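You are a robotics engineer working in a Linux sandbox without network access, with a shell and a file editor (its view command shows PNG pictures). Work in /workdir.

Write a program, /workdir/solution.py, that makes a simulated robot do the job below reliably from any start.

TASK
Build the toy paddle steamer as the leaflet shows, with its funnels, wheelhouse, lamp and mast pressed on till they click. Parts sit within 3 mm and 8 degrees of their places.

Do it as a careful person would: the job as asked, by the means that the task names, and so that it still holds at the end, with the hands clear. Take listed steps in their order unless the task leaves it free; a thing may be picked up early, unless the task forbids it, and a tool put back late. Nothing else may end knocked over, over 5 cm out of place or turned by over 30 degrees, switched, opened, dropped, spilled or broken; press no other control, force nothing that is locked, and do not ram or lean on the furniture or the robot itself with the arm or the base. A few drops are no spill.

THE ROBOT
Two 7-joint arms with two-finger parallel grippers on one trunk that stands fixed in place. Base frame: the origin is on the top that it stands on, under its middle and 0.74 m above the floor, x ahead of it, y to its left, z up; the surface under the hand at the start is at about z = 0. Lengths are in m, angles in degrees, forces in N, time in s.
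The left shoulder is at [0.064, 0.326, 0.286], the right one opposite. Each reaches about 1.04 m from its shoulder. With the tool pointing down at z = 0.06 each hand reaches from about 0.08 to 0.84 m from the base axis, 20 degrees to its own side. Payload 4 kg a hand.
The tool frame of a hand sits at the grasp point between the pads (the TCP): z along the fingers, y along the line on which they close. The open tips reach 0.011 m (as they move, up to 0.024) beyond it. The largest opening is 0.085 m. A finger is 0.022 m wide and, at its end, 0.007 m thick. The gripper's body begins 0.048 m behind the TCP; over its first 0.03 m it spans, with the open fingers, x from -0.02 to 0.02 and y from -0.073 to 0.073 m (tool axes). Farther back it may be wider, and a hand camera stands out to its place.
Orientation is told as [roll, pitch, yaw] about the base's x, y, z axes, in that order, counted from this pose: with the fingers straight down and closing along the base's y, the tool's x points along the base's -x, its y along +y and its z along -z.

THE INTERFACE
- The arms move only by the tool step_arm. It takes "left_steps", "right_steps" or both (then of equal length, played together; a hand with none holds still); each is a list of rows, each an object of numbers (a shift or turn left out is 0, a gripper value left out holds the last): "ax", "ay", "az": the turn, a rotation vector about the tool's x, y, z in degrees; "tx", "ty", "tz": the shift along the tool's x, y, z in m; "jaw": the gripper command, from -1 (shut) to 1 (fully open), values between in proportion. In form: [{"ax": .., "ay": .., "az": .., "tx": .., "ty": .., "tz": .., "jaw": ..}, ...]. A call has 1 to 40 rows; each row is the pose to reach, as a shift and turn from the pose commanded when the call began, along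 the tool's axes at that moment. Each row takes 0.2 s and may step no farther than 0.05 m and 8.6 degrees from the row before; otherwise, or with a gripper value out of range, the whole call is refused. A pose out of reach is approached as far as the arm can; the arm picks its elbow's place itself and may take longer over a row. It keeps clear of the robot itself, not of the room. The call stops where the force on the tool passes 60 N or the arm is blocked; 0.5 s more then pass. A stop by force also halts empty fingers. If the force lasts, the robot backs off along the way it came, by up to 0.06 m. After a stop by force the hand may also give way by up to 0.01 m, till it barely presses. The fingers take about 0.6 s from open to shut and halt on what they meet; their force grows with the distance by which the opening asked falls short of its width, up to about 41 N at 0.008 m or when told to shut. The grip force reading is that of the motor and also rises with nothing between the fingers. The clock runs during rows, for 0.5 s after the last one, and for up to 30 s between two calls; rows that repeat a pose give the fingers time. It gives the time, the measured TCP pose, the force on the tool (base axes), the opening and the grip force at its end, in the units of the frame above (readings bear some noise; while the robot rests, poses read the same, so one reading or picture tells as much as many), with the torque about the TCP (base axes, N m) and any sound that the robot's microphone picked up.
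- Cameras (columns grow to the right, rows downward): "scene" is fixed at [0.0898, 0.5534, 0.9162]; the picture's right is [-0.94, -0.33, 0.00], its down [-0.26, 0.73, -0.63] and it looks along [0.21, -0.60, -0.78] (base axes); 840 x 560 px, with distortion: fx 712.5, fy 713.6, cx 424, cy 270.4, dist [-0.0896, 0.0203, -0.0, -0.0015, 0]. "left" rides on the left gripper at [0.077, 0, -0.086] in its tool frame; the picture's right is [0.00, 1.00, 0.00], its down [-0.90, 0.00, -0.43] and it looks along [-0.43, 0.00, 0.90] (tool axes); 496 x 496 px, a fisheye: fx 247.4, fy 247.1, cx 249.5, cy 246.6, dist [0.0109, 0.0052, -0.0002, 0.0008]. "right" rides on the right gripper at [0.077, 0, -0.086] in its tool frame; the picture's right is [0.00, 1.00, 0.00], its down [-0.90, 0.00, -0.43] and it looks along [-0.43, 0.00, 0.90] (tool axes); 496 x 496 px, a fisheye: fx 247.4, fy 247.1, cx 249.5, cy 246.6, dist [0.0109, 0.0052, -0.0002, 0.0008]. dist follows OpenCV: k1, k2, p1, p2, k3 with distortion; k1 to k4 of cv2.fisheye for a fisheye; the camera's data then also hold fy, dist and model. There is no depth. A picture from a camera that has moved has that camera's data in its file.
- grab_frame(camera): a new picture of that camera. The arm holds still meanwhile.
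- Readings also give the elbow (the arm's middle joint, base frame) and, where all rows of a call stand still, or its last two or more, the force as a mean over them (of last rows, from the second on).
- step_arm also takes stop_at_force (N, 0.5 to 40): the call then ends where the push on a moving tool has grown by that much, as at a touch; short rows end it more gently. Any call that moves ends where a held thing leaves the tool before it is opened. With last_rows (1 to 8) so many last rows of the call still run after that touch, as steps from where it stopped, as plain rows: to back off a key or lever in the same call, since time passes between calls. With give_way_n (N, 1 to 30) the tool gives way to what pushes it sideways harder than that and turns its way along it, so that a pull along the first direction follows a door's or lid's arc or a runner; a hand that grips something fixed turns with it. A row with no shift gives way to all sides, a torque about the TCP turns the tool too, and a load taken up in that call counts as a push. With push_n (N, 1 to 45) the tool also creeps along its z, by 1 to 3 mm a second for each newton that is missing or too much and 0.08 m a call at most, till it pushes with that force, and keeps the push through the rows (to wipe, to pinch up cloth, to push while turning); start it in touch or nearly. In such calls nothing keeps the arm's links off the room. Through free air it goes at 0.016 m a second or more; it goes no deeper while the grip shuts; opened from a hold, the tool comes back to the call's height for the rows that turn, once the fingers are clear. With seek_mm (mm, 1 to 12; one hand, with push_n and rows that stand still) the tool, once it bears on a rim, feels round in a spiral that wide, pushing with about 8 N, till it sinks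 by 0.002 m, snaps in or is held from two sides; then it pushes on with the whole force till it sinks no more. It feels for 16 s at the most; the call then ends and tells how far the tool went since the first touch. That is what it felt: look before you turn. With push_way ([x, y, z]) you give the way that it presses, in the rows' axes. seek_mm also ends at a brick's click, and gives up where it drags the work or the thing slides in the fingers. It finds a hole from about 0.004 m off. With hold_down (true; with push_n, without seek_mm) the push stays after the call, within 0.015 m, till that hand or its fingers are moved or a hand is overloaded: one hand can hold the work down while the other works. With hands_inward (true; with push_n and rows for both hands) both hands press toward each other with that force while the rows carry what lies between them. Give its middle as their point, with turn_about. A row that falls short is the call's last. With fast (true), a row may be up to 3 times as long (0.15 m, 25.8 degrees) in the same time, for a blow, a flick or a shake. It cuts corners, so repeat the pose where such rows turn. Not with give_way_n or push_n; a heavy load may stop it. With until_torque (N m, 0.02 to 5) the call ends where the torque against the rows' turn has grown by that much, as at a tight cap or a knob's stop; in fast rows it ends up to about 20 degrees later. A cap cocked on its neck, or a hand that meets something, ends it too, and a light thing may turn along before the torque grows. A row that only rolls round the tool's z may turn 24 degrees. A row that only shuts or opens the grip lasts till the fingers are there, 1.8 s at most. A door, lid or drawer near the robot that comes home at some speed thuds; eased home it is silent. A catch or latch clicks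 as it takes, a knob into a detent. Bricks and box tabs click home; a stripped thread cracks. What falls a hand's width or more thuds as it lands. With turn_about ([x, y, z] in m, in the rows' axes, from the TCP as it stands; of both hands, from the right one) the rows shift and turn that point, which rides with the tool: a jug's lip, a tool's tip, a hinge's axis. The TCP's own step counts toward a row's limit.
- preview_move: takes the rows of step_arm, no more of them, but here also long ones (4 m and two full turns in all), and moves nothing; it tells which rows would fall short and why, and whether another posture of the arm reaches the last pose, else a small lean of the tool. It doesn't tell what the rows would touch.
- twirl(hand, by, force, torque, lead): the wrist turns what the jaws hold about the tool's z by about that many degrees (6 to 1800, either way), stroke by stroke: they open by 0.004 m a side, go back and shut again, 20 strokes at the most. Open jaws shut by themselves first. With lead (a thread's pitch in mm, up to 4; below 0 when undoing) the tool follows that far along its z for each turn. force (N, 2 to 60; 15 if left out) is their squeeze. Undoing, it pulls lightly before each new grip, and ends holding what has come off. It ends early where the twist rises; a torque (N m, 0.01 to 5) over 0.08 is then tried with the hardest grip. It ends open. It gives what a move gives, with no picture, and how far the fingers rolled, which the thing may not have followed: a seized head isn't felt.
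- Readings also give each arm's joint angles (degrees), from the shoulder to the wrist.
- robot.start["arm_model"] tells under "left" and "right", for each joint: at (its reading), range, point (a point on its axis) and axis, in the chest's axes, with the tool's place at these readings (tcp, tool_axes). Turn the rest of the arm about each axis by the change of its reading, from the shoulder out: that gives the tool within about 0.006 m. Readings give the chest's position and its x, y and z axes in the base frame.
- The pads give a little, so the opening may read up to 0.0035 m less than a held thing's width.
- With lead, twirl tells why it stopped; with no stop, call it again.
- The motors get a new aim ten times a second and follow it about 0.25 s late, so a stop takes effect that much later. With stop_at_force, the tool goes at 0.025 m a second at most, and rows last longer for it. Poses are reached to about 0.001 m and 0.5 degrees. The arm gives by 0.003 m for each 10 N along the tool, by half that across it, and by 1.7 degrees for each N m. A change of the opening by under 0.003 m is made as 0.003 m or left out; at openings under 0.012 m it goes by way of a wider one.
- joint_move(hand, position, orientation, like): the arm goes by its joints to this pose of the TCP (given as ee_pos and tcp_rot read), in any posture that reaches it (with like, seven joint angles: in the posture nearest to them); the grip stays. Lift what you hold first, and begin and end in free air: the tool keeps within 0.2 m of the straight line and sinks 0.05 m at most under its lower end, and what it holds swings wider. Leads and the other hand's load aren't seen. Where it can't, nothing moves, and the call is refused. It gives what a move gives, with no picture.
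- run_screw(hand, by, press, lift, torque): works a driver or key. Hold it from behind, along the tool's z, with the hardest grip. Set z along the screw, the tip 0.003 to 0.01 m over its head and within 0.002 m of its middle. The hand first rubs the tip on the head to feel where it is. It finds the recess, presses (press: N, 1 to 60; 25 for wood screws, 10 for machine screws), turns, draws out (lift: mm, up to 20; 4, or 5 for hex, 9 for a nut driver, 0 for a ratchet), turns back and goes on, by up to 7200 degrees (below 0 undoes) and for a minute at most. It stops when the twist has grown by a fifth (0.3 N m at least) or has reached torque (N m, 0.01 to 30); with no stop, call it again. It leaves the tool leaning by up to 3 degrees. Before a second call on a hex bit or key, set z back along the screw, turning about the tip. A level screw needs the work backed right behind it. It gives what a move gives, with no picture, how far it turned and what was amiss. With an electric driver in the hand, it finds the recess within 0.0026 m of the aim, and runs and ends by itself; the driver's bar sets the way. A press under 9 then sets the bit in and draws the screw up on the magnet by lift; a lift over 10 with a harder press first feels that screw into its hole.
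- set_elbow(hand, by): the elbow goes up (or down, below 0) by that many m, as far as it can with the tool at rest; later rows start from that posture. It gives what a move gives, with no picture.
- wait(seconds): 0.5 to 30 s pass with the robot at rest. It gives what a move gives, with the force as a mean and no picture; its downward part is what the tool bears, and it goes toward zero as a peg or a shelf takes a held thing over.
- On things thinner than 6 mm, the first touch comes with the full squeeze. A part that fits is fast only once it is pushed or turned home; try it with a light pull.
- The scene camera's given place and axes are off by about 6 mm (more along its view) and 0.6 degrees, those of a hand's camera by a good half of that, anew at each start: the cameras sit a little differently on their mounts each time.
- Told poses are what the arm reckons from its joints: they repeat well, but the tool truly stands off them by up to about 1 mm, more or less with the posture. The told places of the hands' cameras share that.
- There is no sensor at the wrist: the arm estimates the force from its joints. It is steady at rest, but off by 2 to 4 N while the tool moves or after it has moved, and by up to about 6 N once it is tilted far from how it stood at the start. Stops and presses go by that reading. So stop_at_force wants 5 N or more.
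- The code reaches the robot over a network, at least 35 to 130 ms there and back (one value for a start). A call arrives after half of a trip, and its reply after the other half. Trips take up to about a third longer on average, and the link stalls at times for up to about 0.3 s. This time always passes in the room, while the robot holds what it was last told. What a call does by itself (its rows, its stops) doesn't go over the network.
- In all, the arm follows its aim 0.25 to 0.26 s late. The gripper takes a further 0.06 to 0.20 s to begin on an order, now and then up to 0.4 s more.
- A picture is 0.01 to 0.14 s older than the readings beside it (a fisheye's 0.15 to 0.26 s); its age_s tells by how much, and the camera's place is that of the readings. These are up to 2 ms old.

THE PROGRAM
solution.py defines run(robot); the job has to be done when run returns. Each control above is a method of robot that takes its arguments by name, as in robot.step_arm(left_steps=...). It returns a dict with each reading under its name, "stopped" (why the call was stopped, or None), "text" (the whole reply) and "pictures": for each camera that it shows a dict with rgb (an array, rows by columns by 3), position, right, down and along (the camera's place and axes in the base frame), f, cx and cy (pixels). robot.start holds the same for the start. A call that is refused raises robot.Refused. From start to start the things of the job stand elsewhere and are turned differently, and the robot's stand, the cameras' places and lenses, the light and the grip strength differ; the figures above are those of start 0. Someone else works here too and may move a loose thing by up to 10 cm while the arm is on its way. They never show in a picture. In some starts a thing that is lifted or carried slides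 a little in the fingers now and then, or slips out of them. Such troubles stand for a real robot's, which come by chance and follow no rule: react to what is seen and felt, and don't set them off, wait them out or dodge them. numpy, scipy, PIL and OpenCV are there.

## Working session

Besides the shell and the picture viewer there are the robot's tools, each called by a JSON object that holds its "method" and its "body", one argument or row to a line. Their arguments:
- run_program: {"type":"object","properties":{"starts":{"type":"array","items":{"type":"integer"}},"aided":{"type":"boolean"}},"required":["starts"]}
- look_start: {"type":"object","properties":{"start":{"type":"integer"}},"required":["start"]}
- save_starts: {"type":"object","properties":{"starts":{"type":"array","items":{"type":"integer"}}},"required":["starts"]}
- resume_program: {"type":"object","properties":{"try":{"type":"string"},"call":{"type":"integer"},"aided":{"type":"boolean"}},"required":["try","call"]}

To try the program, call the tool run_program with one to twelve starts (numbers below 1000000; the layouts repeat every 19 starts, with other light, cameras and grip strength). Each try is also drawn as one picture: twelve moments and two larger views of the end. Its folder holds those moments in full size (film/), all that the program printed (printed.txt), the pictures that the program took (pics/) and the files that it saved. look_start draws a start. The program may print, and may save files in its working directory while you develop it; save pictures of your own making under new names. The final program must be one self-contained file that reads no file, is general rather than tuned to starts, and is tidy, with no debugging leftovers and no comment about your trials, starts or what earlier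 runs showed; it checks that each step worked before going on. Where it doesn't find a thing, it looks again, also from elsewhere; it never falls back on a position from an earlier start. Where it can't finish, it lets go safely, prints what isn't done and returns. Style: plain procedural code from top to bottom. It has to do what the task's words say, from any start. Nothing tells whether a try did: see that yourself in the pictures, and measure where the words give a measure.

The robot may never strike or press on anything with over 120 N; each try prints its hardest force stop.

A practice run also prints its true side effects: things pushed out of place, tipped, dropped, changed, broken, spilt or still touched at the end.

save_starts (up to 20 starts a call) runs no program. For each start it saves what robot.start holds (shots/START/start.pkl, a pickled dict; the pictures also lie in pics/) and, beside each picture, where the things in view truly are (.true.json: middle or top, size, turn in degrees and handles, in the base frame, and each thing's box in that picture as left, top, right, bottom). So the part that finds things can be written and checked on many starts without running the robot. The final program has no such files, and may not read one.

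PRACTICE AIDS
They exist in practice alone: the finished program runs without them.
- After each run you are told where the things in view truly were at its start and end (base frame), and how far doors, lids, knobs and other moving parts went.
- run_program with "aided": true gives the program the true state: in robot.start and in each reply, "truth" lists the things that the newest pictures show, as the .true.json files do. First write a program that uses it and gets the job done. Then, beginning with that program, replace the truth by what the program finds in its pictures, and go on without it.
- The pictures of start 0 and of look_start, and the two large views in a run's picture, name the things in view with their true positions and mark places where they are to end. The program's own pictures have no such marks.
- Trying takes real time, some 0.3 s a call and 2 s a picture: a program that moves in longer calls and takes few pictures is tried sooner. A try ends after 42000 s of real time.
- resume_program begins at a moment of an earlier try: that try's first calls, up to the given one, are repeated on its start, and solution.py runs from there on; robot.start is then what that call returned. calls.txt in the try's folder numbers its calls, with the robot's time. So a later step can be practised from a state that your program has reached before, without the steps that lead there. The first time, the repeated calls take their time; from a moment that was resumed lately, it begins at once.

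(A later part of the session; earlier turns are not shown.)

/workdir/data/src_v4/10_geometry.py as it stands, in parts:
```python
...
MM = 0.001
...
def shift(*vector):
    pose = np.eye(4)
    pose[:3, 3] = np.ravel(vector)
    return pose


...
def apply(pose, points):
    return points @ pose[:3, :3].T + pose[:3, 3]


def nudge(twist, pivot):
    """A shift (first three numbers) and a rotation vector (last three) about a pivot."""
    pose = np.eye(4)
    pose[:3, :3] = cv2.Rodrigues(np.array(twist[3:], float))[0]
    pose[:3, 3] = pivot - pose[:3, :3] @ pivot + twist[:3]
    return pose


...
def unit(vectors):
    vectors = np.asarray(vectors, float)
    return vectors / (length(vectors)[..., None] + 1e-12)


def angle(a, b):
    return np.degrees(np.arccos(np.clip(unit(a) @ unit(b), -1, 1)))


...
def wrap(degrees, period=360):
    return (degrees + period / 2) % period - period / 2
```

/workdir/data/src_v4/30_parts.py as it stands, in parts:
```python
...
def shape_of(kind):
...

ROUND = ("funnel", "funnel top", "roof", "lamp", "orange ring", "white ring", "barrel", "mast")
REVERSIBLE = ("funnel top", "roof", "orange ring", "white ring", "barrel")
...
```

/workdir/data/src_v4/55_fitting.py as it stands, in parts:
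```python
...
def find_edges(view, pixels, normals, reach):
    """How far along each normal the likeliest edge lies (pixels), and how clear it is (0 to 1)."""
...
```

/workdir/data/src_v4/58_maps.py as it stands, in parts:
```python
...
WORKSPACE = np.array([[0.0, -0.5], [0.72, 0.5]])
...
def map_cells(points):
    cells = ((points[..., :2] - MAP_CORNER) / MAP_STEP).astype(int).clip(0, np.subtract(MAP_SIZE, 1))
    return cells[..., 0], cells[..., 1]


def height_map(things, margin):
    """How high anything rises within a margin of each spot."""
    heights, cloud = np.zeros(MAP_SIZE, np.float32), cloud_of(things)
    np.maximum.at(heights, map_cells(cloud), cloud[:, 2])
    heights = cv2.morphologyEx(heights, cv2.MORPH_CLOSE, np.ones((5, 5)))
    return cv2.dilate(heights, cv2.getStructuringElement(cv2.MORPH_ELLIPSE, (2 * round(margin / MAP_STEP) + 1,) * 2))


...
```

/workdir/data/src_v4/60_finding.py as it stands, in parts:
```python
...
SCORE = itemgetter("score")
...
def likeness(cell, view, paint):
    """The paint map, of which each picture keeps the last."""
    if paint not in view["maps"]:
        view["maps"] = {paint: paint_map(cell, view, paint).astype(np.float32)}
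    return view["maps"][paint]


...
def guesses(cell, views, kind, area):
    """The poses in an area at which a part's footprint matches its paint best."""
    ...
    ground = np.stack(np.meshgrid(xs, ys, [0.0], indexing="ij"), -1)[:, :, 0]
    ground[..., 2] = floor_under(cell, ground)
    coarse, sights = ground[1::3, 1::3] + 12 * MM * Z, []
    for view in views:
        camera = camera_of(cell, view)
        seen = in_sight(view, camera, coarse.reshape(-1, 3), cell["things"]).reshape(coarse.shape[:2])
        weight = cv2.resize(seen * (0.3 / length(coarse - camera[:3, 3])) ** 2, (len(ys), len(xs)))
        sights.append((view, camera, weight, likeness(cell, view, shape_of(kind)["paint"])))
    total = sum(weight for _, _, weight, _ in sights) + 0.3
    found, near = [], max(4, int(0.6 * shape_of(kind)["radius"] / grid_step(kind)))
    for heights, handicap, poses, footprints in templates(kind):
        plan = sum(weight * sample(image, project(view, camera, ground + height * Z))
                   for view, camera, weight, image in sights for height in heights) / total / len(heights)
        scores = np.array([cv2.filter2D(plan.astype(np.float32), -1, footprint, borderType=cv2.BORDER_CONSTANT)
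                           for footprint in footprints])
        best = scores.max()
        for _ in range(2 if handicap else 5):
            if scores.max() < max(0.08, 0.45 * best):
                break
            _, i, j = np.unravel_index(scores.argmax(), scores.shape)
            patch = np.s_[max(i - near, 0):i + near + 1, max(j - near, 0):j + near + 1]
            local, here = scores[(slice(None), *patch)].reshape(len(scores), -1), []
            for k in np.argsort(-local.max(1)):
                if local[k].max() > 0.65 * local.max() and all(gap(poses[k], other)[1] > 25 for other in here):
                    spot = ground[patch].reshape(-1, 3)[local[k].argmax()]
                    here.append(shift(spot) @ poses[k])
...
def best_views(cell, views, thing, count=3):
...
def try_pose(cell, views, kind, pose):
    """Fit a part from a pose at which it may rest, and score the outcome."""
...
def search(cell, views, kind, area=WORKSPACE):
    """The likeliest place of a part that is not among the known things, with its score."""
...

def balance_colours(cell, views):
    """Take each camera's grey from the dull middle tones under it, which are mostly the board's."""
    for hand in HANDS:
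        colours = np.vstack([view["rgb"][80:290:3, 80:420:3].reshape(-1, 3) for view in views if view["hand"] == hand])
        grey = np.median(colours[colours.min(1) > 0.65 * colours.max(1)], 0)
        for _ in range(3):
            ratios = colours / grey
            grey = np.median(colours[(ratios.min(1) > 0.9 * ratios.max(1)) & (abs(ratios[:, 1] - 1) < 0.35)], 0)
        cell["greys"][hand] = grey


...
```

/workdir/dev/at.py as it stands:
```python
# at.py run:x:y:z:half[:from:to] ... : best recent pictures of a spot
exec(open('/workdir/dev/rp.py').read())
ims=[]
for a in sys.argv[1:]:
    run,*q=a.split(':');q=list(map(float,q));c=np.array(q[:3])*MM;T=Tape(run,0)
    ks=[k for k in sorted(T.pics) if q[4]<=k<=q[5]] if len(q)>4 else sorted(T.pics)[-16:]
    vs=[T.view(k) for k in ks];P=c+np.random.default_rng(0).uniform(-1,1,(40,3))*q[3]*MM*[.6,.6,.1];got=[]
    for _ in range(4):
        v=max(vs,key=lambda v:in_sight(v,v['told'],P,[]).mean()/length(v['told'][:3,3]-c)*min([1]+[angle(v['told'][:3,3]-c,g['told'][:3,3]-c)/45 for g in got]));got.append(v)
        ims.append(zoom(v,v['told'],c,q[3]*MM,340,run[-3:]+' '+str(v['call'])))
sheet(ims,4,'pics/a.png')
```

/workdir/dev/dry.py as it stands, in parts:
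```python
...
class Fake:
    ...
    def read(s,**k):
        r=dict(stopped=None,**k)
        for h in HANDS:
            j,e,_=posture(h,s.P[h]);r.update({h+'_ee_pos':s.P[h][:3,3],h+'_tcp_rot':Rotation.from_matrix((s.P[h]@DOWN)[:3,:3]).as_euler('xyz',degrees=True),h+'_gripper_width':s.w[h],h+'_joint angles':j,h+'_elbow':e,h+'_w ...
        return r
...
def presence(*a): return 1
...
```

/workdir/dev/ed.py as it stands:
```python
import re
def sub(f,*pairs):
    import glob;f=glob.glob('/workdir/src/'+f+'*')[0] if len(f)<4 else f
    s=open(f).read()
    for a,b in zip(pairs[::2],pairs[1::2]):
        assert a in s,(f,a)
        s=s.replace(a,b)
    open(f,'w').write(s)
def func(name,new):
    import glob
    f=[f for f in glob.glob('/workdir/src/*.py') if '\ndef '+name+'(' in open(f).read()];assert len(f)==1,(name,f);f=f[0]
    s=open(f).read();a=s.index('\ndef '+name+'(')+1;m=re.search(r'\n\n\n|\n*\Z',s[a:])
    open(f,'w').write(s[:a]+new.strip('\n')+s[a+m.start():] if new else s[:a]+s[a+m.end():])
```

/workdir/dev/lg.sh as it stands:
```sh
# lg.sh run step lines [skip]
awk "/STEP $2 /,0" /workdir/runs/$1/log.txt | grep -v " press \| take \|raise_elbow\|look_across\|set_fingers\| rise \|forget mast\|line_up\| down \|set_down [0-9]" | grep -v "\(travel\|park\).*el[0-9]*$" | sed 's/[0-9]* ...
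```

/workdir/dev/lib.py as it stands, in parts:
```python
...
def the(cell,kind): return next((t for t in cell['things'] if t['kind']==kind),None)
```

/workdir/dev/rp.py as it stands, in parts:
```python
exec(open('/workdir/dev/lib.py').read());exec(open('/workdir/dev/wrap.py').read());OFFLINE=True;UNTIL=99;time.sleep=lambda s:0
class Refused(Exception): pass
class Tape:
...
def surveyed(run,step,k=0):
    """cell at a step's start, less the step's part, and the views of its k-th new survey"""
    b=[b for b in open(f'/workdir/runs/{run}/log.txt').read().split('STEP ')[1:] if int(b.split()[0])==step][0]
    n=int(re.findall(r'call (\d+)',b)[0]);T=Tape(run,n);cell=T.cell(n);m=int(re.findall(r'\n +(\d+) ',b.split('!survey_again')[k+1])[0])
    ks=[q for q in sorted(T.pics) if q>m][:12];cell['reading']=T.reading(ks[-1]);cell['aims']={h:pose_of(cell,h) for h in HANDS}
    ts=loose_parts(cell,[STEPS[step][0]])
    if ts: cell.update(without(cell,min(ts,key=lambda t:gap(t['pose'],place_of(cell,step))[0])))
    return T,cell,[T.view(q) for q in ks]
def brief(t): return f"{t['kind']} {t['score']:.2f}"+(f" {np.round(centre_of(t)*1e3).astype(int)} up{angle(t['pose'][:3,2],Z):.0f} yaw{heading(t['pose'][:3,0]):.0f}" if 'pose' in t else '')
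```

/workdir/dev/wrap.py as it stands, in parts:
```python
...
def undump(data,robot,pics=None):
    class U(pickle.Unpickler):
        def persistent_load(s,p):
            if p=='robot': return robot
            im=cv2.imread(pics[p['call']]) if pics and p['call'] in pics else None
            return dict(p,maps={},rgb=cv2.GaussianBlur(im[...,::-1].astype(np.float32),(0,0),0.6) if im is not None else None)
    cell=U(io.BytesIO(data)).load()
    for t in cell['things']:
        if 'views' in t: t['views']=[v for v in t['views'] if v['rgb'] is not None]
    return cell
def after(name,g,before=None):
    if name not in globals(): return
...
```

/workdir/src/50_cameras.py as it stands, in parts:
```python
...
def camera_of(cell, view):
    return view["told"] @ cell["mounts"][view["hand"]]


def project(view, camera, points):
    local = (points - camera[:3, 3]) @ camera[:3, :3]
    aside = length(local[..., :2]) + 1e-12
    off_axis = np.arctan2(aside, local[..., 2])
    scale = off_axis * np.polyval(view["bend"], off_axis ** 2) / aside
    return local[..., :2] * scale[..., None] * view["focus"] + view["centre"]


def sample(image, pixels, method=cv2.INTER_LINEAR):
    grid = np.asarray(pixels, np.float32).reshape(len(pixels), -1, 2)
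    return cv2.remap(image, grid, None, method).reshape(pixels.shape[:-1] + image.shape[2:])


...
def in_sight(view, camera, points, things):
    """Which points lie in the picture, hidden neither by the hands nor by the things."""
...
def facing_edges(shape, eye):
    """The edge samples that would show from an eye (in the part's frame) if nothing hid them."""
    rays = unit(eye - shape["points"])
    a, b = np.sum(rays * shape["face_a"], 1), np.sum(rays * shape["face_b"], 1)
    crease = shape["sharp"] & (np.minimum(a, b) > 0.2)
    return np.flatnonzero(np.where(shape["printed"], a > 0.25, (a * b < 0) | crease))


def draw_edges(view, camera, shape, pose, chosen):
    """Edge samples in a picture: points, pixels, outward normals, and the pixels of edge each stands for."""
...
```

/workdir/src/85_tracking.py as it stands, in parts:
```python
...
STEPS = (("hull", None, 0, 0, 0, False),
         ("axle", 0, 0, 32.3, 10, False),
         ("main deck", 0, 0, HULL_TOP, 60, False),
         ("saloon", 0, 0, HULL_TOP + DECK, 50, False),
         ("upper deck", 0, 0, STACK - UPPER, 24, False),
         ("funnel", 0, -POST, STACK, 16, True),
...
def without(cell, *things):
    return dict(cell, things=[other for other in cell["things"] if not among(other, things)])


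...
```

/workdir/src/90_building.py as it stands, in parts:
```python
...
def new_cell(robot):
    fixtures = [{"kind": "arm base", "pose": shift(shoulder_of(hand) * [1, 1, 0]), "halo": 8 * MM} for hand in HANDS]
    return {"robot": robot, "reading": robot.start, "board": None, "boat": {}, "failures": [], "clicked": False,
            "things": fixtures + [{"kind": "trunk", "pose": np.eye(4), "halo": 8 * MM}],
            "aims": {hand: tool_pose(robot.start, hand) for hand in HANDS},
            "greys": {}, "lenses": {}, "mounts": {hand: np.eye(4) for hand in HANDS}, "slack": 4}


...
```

View /workdir/pics/a.png

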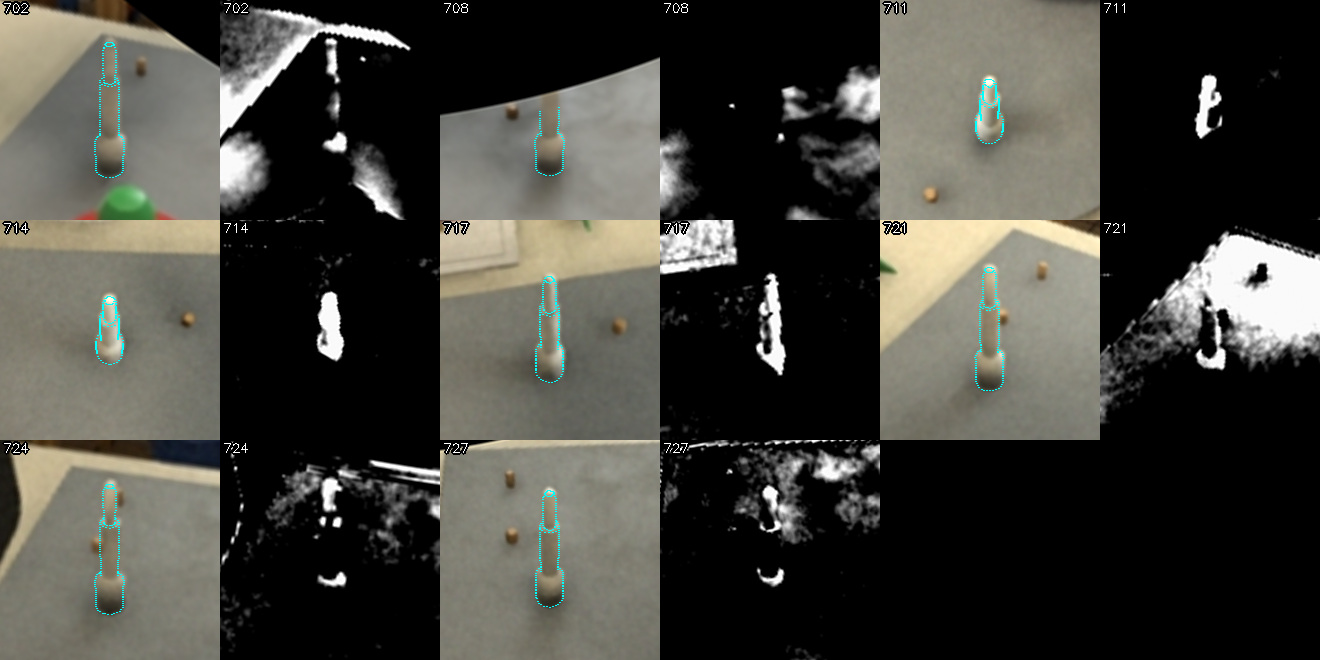

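```bash
cd /workdir; export OMP_NUM_THREADS=1; cat > /tmp/e.py <<'E'
exec(open('/workdir/dev/ed.py').read())
sub('60','''    total = sum(weight for _, _, weight, _ in sights) + 0.3
''','''    total = sum(weight for _, _, weight, _ in sights) + 0.3
    free = height_map([thing for thing in cell["things"] if thing["kind"] in FIXTURES], 0)[map_cells(ground)] == 0
''','''                           for footprint in footprints])
''','''                           for footprint in footprints]) * free
''','for _ in range(2 if handicap else 5):','for _ in range((2 if handicap else 5) * cell["effort"]):',
'max(0.08, 0.45 * best):','max(0.08, 0.45 * best / cell["effort"]):',
'def balance_colours(','''def right_way_round(cell, views, thing):
    """Of the poses that put a part's main piece in the same place, give it that which its details bear out."""
    middle = shape_of(thing["kind"])["solids"][0]["middle"]
    poses = [thing["pose"] @ nudge(np.r_[0 * Z, np.pi * axis], middle) for axis in (0 * Z, X, Y, Z)]
    scores = [presence(cell, views, dict(thing, pose=pose)) for pose in poses]
    thing["ways"] = np.array(scores)
    if max(scores) > scores[0] + 0.01:
        thing["pose"] = poses[np.argmax(scores)]


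def coverage(cell, views, kind, poses):
    """For each pose, how much of its paint a part would cover in the pictures, less a share of all that it covers."""
    shape, total = shape_of(kind), 0
    skin, normals = (shape[name][::len(shape[name]) // 160] @ poses[:, :3, :3].transpose(0, 2, 1)
                     for name in ("skin", "normals"))
    skin = skin + poses[:, None, :3, 3]
    for view in views:
        camera = camera_of(cell, view)
        facing = np.sum(normals * unit(camera[:3, 3] - skin), 2).clip(0)
        total += np.sum(facing * sample(likeness(cell, view, shape["paint"]) - 0.4, project(view, camera, skin)), 1)
    return total


def search_propped(cell, views, kind):
    """A big part that has fallen can lean on other things at any angle. Find it by tumbling it through the room."""
    shape, dice = shape_of(kind), np.random.default_rng(cell["effort"])
    found = [{"kind": kind, "score": 0}]
    spots = {tuple(np.round(apply(guess, shape["middle"]) / 0.06)) for guess in guesses(cell, views, kind, WORKSPACE)}
    for spot in sorted(spots):
        start = shift(0.06 * np.array(spot) * (X + Y) + 0.05 * Z - shape["middle"])
        near, poses = best_views(cell, views, {"kind": kind, "pose": start}, 6), [start] * 150
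        for metres, radians in np.geomspace((0.02, 2), (0.001, 0.02), 14):
            poses += [nudge(dice.normal(size=6) * np.repeat((metres, radians), 3), apply(pose, shape["middle"])) @ pose
                      for pose in poses for _ in range(15)]
            poses = [poses[i] for i in np.argsort(-coverage(cell, near, kind, np.array(poses)))[:20]]
        found += [try_pose(cell, views, kind, poses[0] @ nudge(np.r_[0 * Z, np.pi * axis], shape["solids"][0]["middle"]))
                  for axis in (0 * Z, X, Y, Z)]
    return max(found, key=SCORE)


def balance_colours(''')
sub('30','ROUND = (','FIXTURES = ("arm base", "trunk", "leaflet")\nROUND = (')
sub('90','"slack": 4}','"slack": 4, "effort": 1}')
sub('/workdir/dev/wrap.py',"    return cell\ndef after","    cell.setdefault('effort',1)\n    return cell\ndef after")
E
python /tmp/e.py; cat > /tmp/a.py <<'E'
exec(open('/workdir/dev/rp.py').read())
T,cell,views=surveyed('022_start132',16);t0=time.time();print(brief(search(cell,views,'mast')),time.time()-t0)
for run,step in (('022_start130',2),('022_start133',4),('022_start134',4),('021_start127',4),('022_start131',2),('022_start131',3),('022_start133',2),('022_start135',4),('022_start137',1)):
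    T,cell,views=surveyed(run,step);t0=time.time()
    t=search_propped(cell,views,STEPS[step][0]);print(run,brief(t),round(time.time()-t0));right_way_round(cell,t['views'],t);print('    ',brief(t),(t['ways']*100).round())
E
python /tmp/a.py; grep -h -A2 "found" runs/022_start13[1357]/log.txt | grep "deck\|saloon\|axle" | grep found | cut -c1-70
```

```text
mast 0.27 [ 485 -181    7] up94 yaw103 8.83966612815857
022_start130 main deck 1.08 [323 -10  67] up126 yaw-90 10
     main deck 1.08 [323 -10  67] up126 yaw-90 [72. 62. 26. 34.]
022_start133 upper deck 1.14 [ 340 -226   31] up10 yaw-171 4
     upper deck 1.14 [ 340 -226   31] up10 yaw-171 [112. 108. 108. 105.]
022_start134 upper deck 1.05 [261 -99  18] up167 yaw-56 4
     upper deck 1.05 [261 -99  18] up167 yaw-56 [99. 91. 91. 99.]
021_start127 upper deck 0.50 [306  -6  96] up145 yaw-91 3
     upper deck 0.50 [306  -6  96] up145 yaw-91 [33. 30. 27. 33.]
022_start131 main deck 1.13 [408 -58  25] up0 yaw-90 4
     main deck 1.13 [408 -58  25] up0 yaw-90 [107. 100.  51.  49.]
022_start131 saloon 0.00 6
  found 75s upper deck 1.21 [ 283 -323   18] 0; axle 0.91 [159 211  37
  found 23s main deck 1.15 [408 -59  25] 0; mast 0.68 [ 404 -281   50]
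  found 78s saloon 1.15 [304  -6  72] 0; mast 0.76 [ 404 -281   50] 0
  found 83s upper deck 1.12 [ 231 -327   18] 1; axle 0.95 [271 216  39
  found 23s main deck 1.05 [354 -22  65] 0; mast 0.66 [ 455 -280   50]
  found 111s upper deck 0.91 [ 342 -226   22] 170; funnel 0.90 [ 410 -
  found 150s upper deck 0.60 [ 342 -230   17] 178; funnel 0.63 [ 410 -
  found 176s upper deck 0.56 [ 342 -225   17] 178; flag 0.76 [ 313 -32
  found 93s upper deck 0.95 [ 342 -226   22] 169; funnel 0.90 [ 411 -2
  found 107s upper deck 1.12 [ 196 -347   18] 0; axle 0.93 [287 212  3
  found 81s upper deck 1.06 [306  -6  94] 1; mast 0.63 [ 405 -282   50
  found 70s upper deck 1.17 [ 225 -320   18] 0; axle 0.81 [109 199  28
  found 42s axle 0.76 [335 -17  61] 24; funnel top 0.85 [385 197  15] Traceback (most recent call last):
  File "/tmp/a.py", line 5, in <module>
    t=search_propped(cell,views,STEPS[step][0]);print(run,brief(t),round(time.time()-t0));right_way_round(cell,t['views'],t);print('    ',brief(t),(t['ways']*100).round())
                                                                                                               ~^^^^^^^^^
KeyError: 'views'
```

```bash
cd /workdir; export OMP_NUM_THREADS=1; cat > /tmp/e.py <<'E'
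exec(open('/workdir/dev/ed.py').read())
func('search_propped','''def search_propped(cell, views, kind):
    """A big part that has fallen can lean on other things at any angle. Tumble it about till it covers its paint."""
    middle, dice = shape_of(kind)["middle"], np.random.default_rng(cell["effort"])
    spots = {tuple(np.round(apply(guess, middle)[:2] / 0.06) * 0.06) for guess in guesses(cell, views, kind, WORKSPACE)}
    found = [{"kind": kind, "score": 0}]
    for spot, height in product(sorted(spots), (0.025, 0.05, 0.08, 0.11)):
        poses = [shift(*spot, height) @ shift(-middle)] * 100
        near = best_views(cell, views, {"kind": kind, "pose": poses[0]}, 8)
        for spreads in np.geomspace((0.02, 2), (0.001, 0.02), 14 if near else 0):
            poses += [nudge(dice.normal(size=6) * np.repeat(spreads, 3), apply(pose, middle)) @ pose
                      for pose in poses for _ in range(15)]
            poses = [poses[i] for i in np.argsort(-coverage(cell, near, kind, np.array(poses)))[:20]]
        found += [try_pose(cell, views, kind, pose) for pose in look_alikes(kind, poses[0])]
    return max(found, key=SCORE)''')
func('right_way_round','''def look_alikes(kind, pose):
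    """A pose, and those that are half a turn from it about an axis of the part's main piece."""
    middle = shape_of(kind)["solids"][0]["middle"]
    return [pose @ nudge(np.r_[0 * Z, np.pi * axis], middle) for axis in (0 * Z, X, Y, Z)]


def right_way_round(cell, views, thing):
    """Turn a part over or end for end if the pictures bear its details out better that way."""
    poses = look_alikes(thing["kind"], thing["pose"])
    scores = [presence(cell, views, dict(thing, pose=pose)) for pose in poses]
    thing["ways"] = np.array(scores)
    if max(scores) > scores[0] + 0.01:
        thing["pose"] = poses[np.argmax(scores)]''')
E
python /tmp/e.py; cat > /tmp/a.py <<'E'
exec(open('/workdir/dev/rp.py').read())
if sys.argv[1]=='a':
  T,cell,views=surveyed('022_start132',16)
  for e in (2,3,4):
    cell['effort']=e;t0=time.time();g=guesses(cell,views,'mast',WORKSPACE);print(len(g),[np.round(p[:2,3]*1e3).astype(int).tolist() for p in g if p[2,2]>.9],brief(search(cell,views,'mast')),time.time()-t0)
else:
 for run,step in (('022_start130',2),('022_start133',4),('022_start134',4),('021_start127',4),('022_start133',2),('022_start135',4),('022_start137',1)):
    T,cell,views=surveyed(run,step);t0=time.time()
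    t=search_propped(cell,views,STEPS[step][0]);right_way_round(cell,t['views'],t);print(run,brief(t),round(time.time()-t0),(t['ways']*100).round())
E
python /tmp/a.py a & python /tmp/a.py b > /tmp/b.txt; wait; cat /tmp/b.txt
```

```text
18 [[488, -32], [488, -200], [112, 303], [488, -2], [488, 165], [382, -232], [488, 25], [488, -70], [118, -340], [485, -150]] mast 0.69 [ 384 -231   50] up0 yaw5 11.59308910369873
27 [[488, -32], [488, -200], [112, 303], [488, -2], [488, 165], [382, -232], [488, 25], [488, -70], [118, -340], [485, -150], [488, -227], [485, -122], [488, 95], [710, 168], [485, 55]] mast 0.69 [ 384 -231   50] up0 yaw5 11.242038488388062
36 [[488, -32], [488, -200], [112, 303], [488, -2], [488, 165], [382, -232], [488, 25], [488, -70], [118, -340], [485, -150], [488, -227], [485, -122], [488, 95], [710, 168], [485, 55], [488, 123], [85, 280], [58, 275], [185, -337], [8, 300]] mast 0.69 [ 384 -231   50] up0 yaw5 11.70463228225708
022_start130 main deck 1.08 [323 -10  67] up126 yaw-90 48 [107.  96.  42.  51.]
022_start133 upper deck 1.14 [ 340 -226   31] up10 yaw-171 14 [113. 109. 109. 105.]
022_start134 upper deck 1.05 [261 -99  18] up167 yaw-56 16 [99. 91. 91. 99.]
021_start127 upper deck 0.99 [313  -4 111] up45 yaw-90 11 [94. 97. 88. 94.]
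022_start133 main deck 1.05 [354 -22  65] up1 yaw-89 37 [ 95. 100.  44.  48.]
022_start135 upper deck 0.22 [ 340 -617   74] up94 yaw64 6 [19. 11. 10. 19.]
022_start137 axle 0.76 [335 -18  61] up116 yaw137 32 [57. 24. 57. 24.]
```

```bash
cd /workdir; export OMP_NUM_THREADS=1; cat > /tmp/a.py <<'E'
exec(open('/workdir/dev/rp.py').read())
def pegs(cell,v,t):
    sh=shape_of(t['kind']);cam=v['camera'];ch=facing_edges(sh,apply(inverse(t['pose']),cam[:3,3]));ch=ch[sh['points'][ch,2]>sh['solids'][0]['corners'][:,2].max()+.3*MM]
    ch=ch[in_sight(v,cam,apply(t['pose'],sh['points'][ch]),cell['things']+[t])]
    if len(ch)<4: return [0]*4
    _,px,n,s=draw_edges(v,cam,sh,t['pose'],ch);m,c=find_edges(v,px,n,2)
    return [int(s.sum())]+[int(100*s@(np.minimum(k*c,1)*np.exp(-(m/.9)**2))/s.sum()) for k in (1,2.5,10)]
for d in sorted(glob.glob('runs/02[12]_*')):
    run=d[5:];s=open(d+'/log.txt').read()
    for step in (2,4):
        m=re.findall(rf'STEP {step} .* call (\d+)',s)
        if not m: continue
        n=int(m[0]);T=Tape(run,n);cell=T.cell(n);t=the(cell,STEPS[step][0]);o=without(cell,t);k=int(re.findall(r'close (\d+)',s.split(f'STEP {step} ')[1])[0]);v=T.view(k)
        f=try_pose(o,[v],t['kind'],t['pose'])
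        if f['score']<.6: continue
        right_way_round(o,[v],g:=dict(f))
        print(run[-3:],step,pegs(o,v,f),pegs(o,v,dict(f,pose=f['pose']@shift(0,.013,0)))[1:],(g['ways']*100).round(),end=' | ' if step==2 else '\n')
E
python /tmp/a.py
```

```text
118 2 [152, 47, 54, 55] [3, 4, 7] [104.  98.  52.  46.] | 118 4 [116, 46, 58, 61] [5, 6, 8] [125. 116. 116. 108.]
119 2 [76, 25, 32, 34] [4, 4, 5] [101. 100.  62.  59.] | 119 4 [126, 31, 42, 45] [0, 0, 1] [107. 105. 105.  98.]
120 2 [153, 41, 50, 54] [3, 4, 4] [106. 101.  52.  45.] | 120 4 [122, 32, 43, 47] [0, 0, 1] [106. 102. 102.  95.]
121 2 [151, 45, 54, 58] [3, 4, 5] [104.  98.  51.  44.] | 121 4 [118, 31, 43, 49] [0, 0, 1] [87. 83. 83. 74.]
122 2 [144, 54, 63, 64] [3, 4, 7] [110. 101.  53.  46.] | 122 4 [101, 37, 47, 51] [8, 9, 9] [106. 100. 100.  91.]
123 2 [147, 45, 54, 58] [3, 3, 4] [105.  99.  51.  45.] | 123 4 [112, 22, 31, 40] [0, 0, 0] [102. 100. 100.  92.]
124 2 [152, 35, 39, 43] [2, 3, 4] [105. 102.  52.  46.] | 124 4 [119, 25, 33, 38] [0, 0, 1] [93. 92. 92. 83.]
125 2 [150, 38, 46, 50] [3, 5, 7] [106. 102.  52.  46.] | 125 4 [108, 24, 35, 43] [1, 1, 2] [116. 114. 114. 105.]
126 2 [154, 40, 48, 51] [2, 4, 5] [108. 102.  52.  45.] | 126 4 [119, 35, 58, 63] [0, 0, 0] [109. 102. 102.  94.]
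127 4 [142, 32, 49, 69] [0, 0, 2] [93. 88. 88. 82.]
128 2 [152, 42, 51, 54] [3, 4, 6] [103.  98.  52.  45.] | 128 4 [116, 35, 44, 48] [6, 7, 8] [120. 116. 116. 110.]
129 2 [109, 36, 45, 51] [1, 1, 2] [104. 101.  60.  56.] | 129 4 [116, 32, 43, 46] [0, 1, 2] [92. 88. 88. 80.]
130 2 [154, 38, 45, 49] [2, 3, 4] [105. 100.  52.  46.] | 131 2 [139, 15, 18, 19] [0, 0, 0] [57. 59. 61. 57.] | 131 4 [148, 55, 69, 73] [0, 0, 0] [99. 86. 86. 79.]
132 2 [134, 46, 54, 60] [3, 4, 5] [109. 101.  53.  45.] | 132 4 [152, 23, 33, 47] [0, 0, 0] [84. 83. 83. 76.]
133 2 [149, 39, 47, 51] [3, 4, 6] [105. 100.  51.  45.] | 133 4 [97, 30, 38, 46] [7, 7, 8] [111. 107. 107.  99.]
134 2 [153, 34, 40, 43] [2, 3, 4] [103. 100.  52.  44.] | 134 4 [118, 25, 36, 43] [6, 6, 7] [111. 110. 110. 101.]
135 2 [150, 43, 53, 56] [3, 4, 7] [106. 101.  52.  47.] | 135 4 [97, 38, 46, 51] [4, 5, 7] [114. 108. 108.  99.]
136 2 [147, 40, 49, 55] [3, 4, 6] [107. 102.  52.  45.] | 136 4 [117, 34, 46, 51] [0, 0, 0] [94. 89. 89. 81.]
137 2 [147, 46, 52, 54] [4, 5, 6] [100.  95.  51.  45.] | 137 4 [114, 38, 49, 56] [5, 7, 9] [121. 115. 115. 107.]
```

```bash
cd /workdir; export OMP_NUM_THREADS=1; awk '/close 624/,/STEP 0/' runs/022_start131/log.txt | sed 's/[0-9]*s\/[0-9]* //; s/ el[0-9]*//; s/  */ /g' | cut -c1-100 | awk 'NR<13 || NR%4==0 || !/press/' ; python dev/at.py 022_start131:364:238:17:30:620:625 022_start131:312:-60:150:40:626:640
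```

```text
 close 624 True 0.71 [364.2 238.4 17. ] moved [ 0. -0.4 1.4] [-2.8 -0. 0. ]
 plan lamp (4.47, 'right', 0.006, 15, 75) 6.1s
 625 r take 2 [359.8 227.9 59.9] F [ 1. -0. 0.] w27.5
 626 r take 5 [360.6 228.5 37.1] F [1. 0. 0.] w27.5
 627 r set_fingers 1 [360.7 228.6 37.2] F [0. 0. 1.] w16.0
 628 r rise 3 [361. 228.7 63.1] F [ 2. -1. -0.] w16.0
 629 r travel 26 [314.6 -84.9 164.8] F [0. 1. 0.] w16.0
 632 l look_across 18 [254.7 26. 210.7] F [-0. -0. -0.] w85.3
 held True 0.79 hull [ 3.8 -1. 0. ] [-0. 0. 0.9] slid [ 0.3 -1. -0.5] [ 0.4 0.2 -1.5] off [-2.4 1. 1
 635 r down 7 [314.8 -87.1 153.1] F [3. 1. 0.] w16.0
 636 r down 3 [314.7 -87.2 149.2] F [2. 1. 6.] w16.0
 short 0.4
 640 r press 2 [314.4 -87. 149. ] F [ 2. -0. 18.] w16.0
 644 r press 2 [314.4 -87.2 147.8] F [ 0. -3. 31.] w16.0
 648 r press 2 [314.8 -87.4 146.6] F [-1. -6. 42.] w16.0
 652 r press 2 [314.7 -87.2 146. ] F [ 2. -7. 44.] w16.0
 656 r press 2 [314.8 -87. 143.9] F [ 2. -8. 44.] w16.3
 660 r press 2 [314.8 -86.7 143.5] F [ 4. -7. 44.] w16.0
 664 r press 2 [314.5 -86.9 142.7] F [ 4. 2. 41.] w16.0
 668 r press 2 [314.2 -87. 143.1] F [ 2. 0. 14.] w16.0
 aside [55.6 0.3] yaws [-88.0, -89.1, -88.0]
 678 r set_fingers 1 [313. -84.5 143.8] F [2. 2. 2.] w20.7
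 679 r rise 4 [312.7 -84.6 193.8] F [ 2. 1. -1.] w20.7
 seen lamp False True 0.05 hull [-0.8 0.3 0. ] [0. 0. 0.3] off [-0.5 0.8 0.1] [-1.3 -0.4 -0. ]
 !forget lamp
STEP 0 hull call 683 MB 288
```

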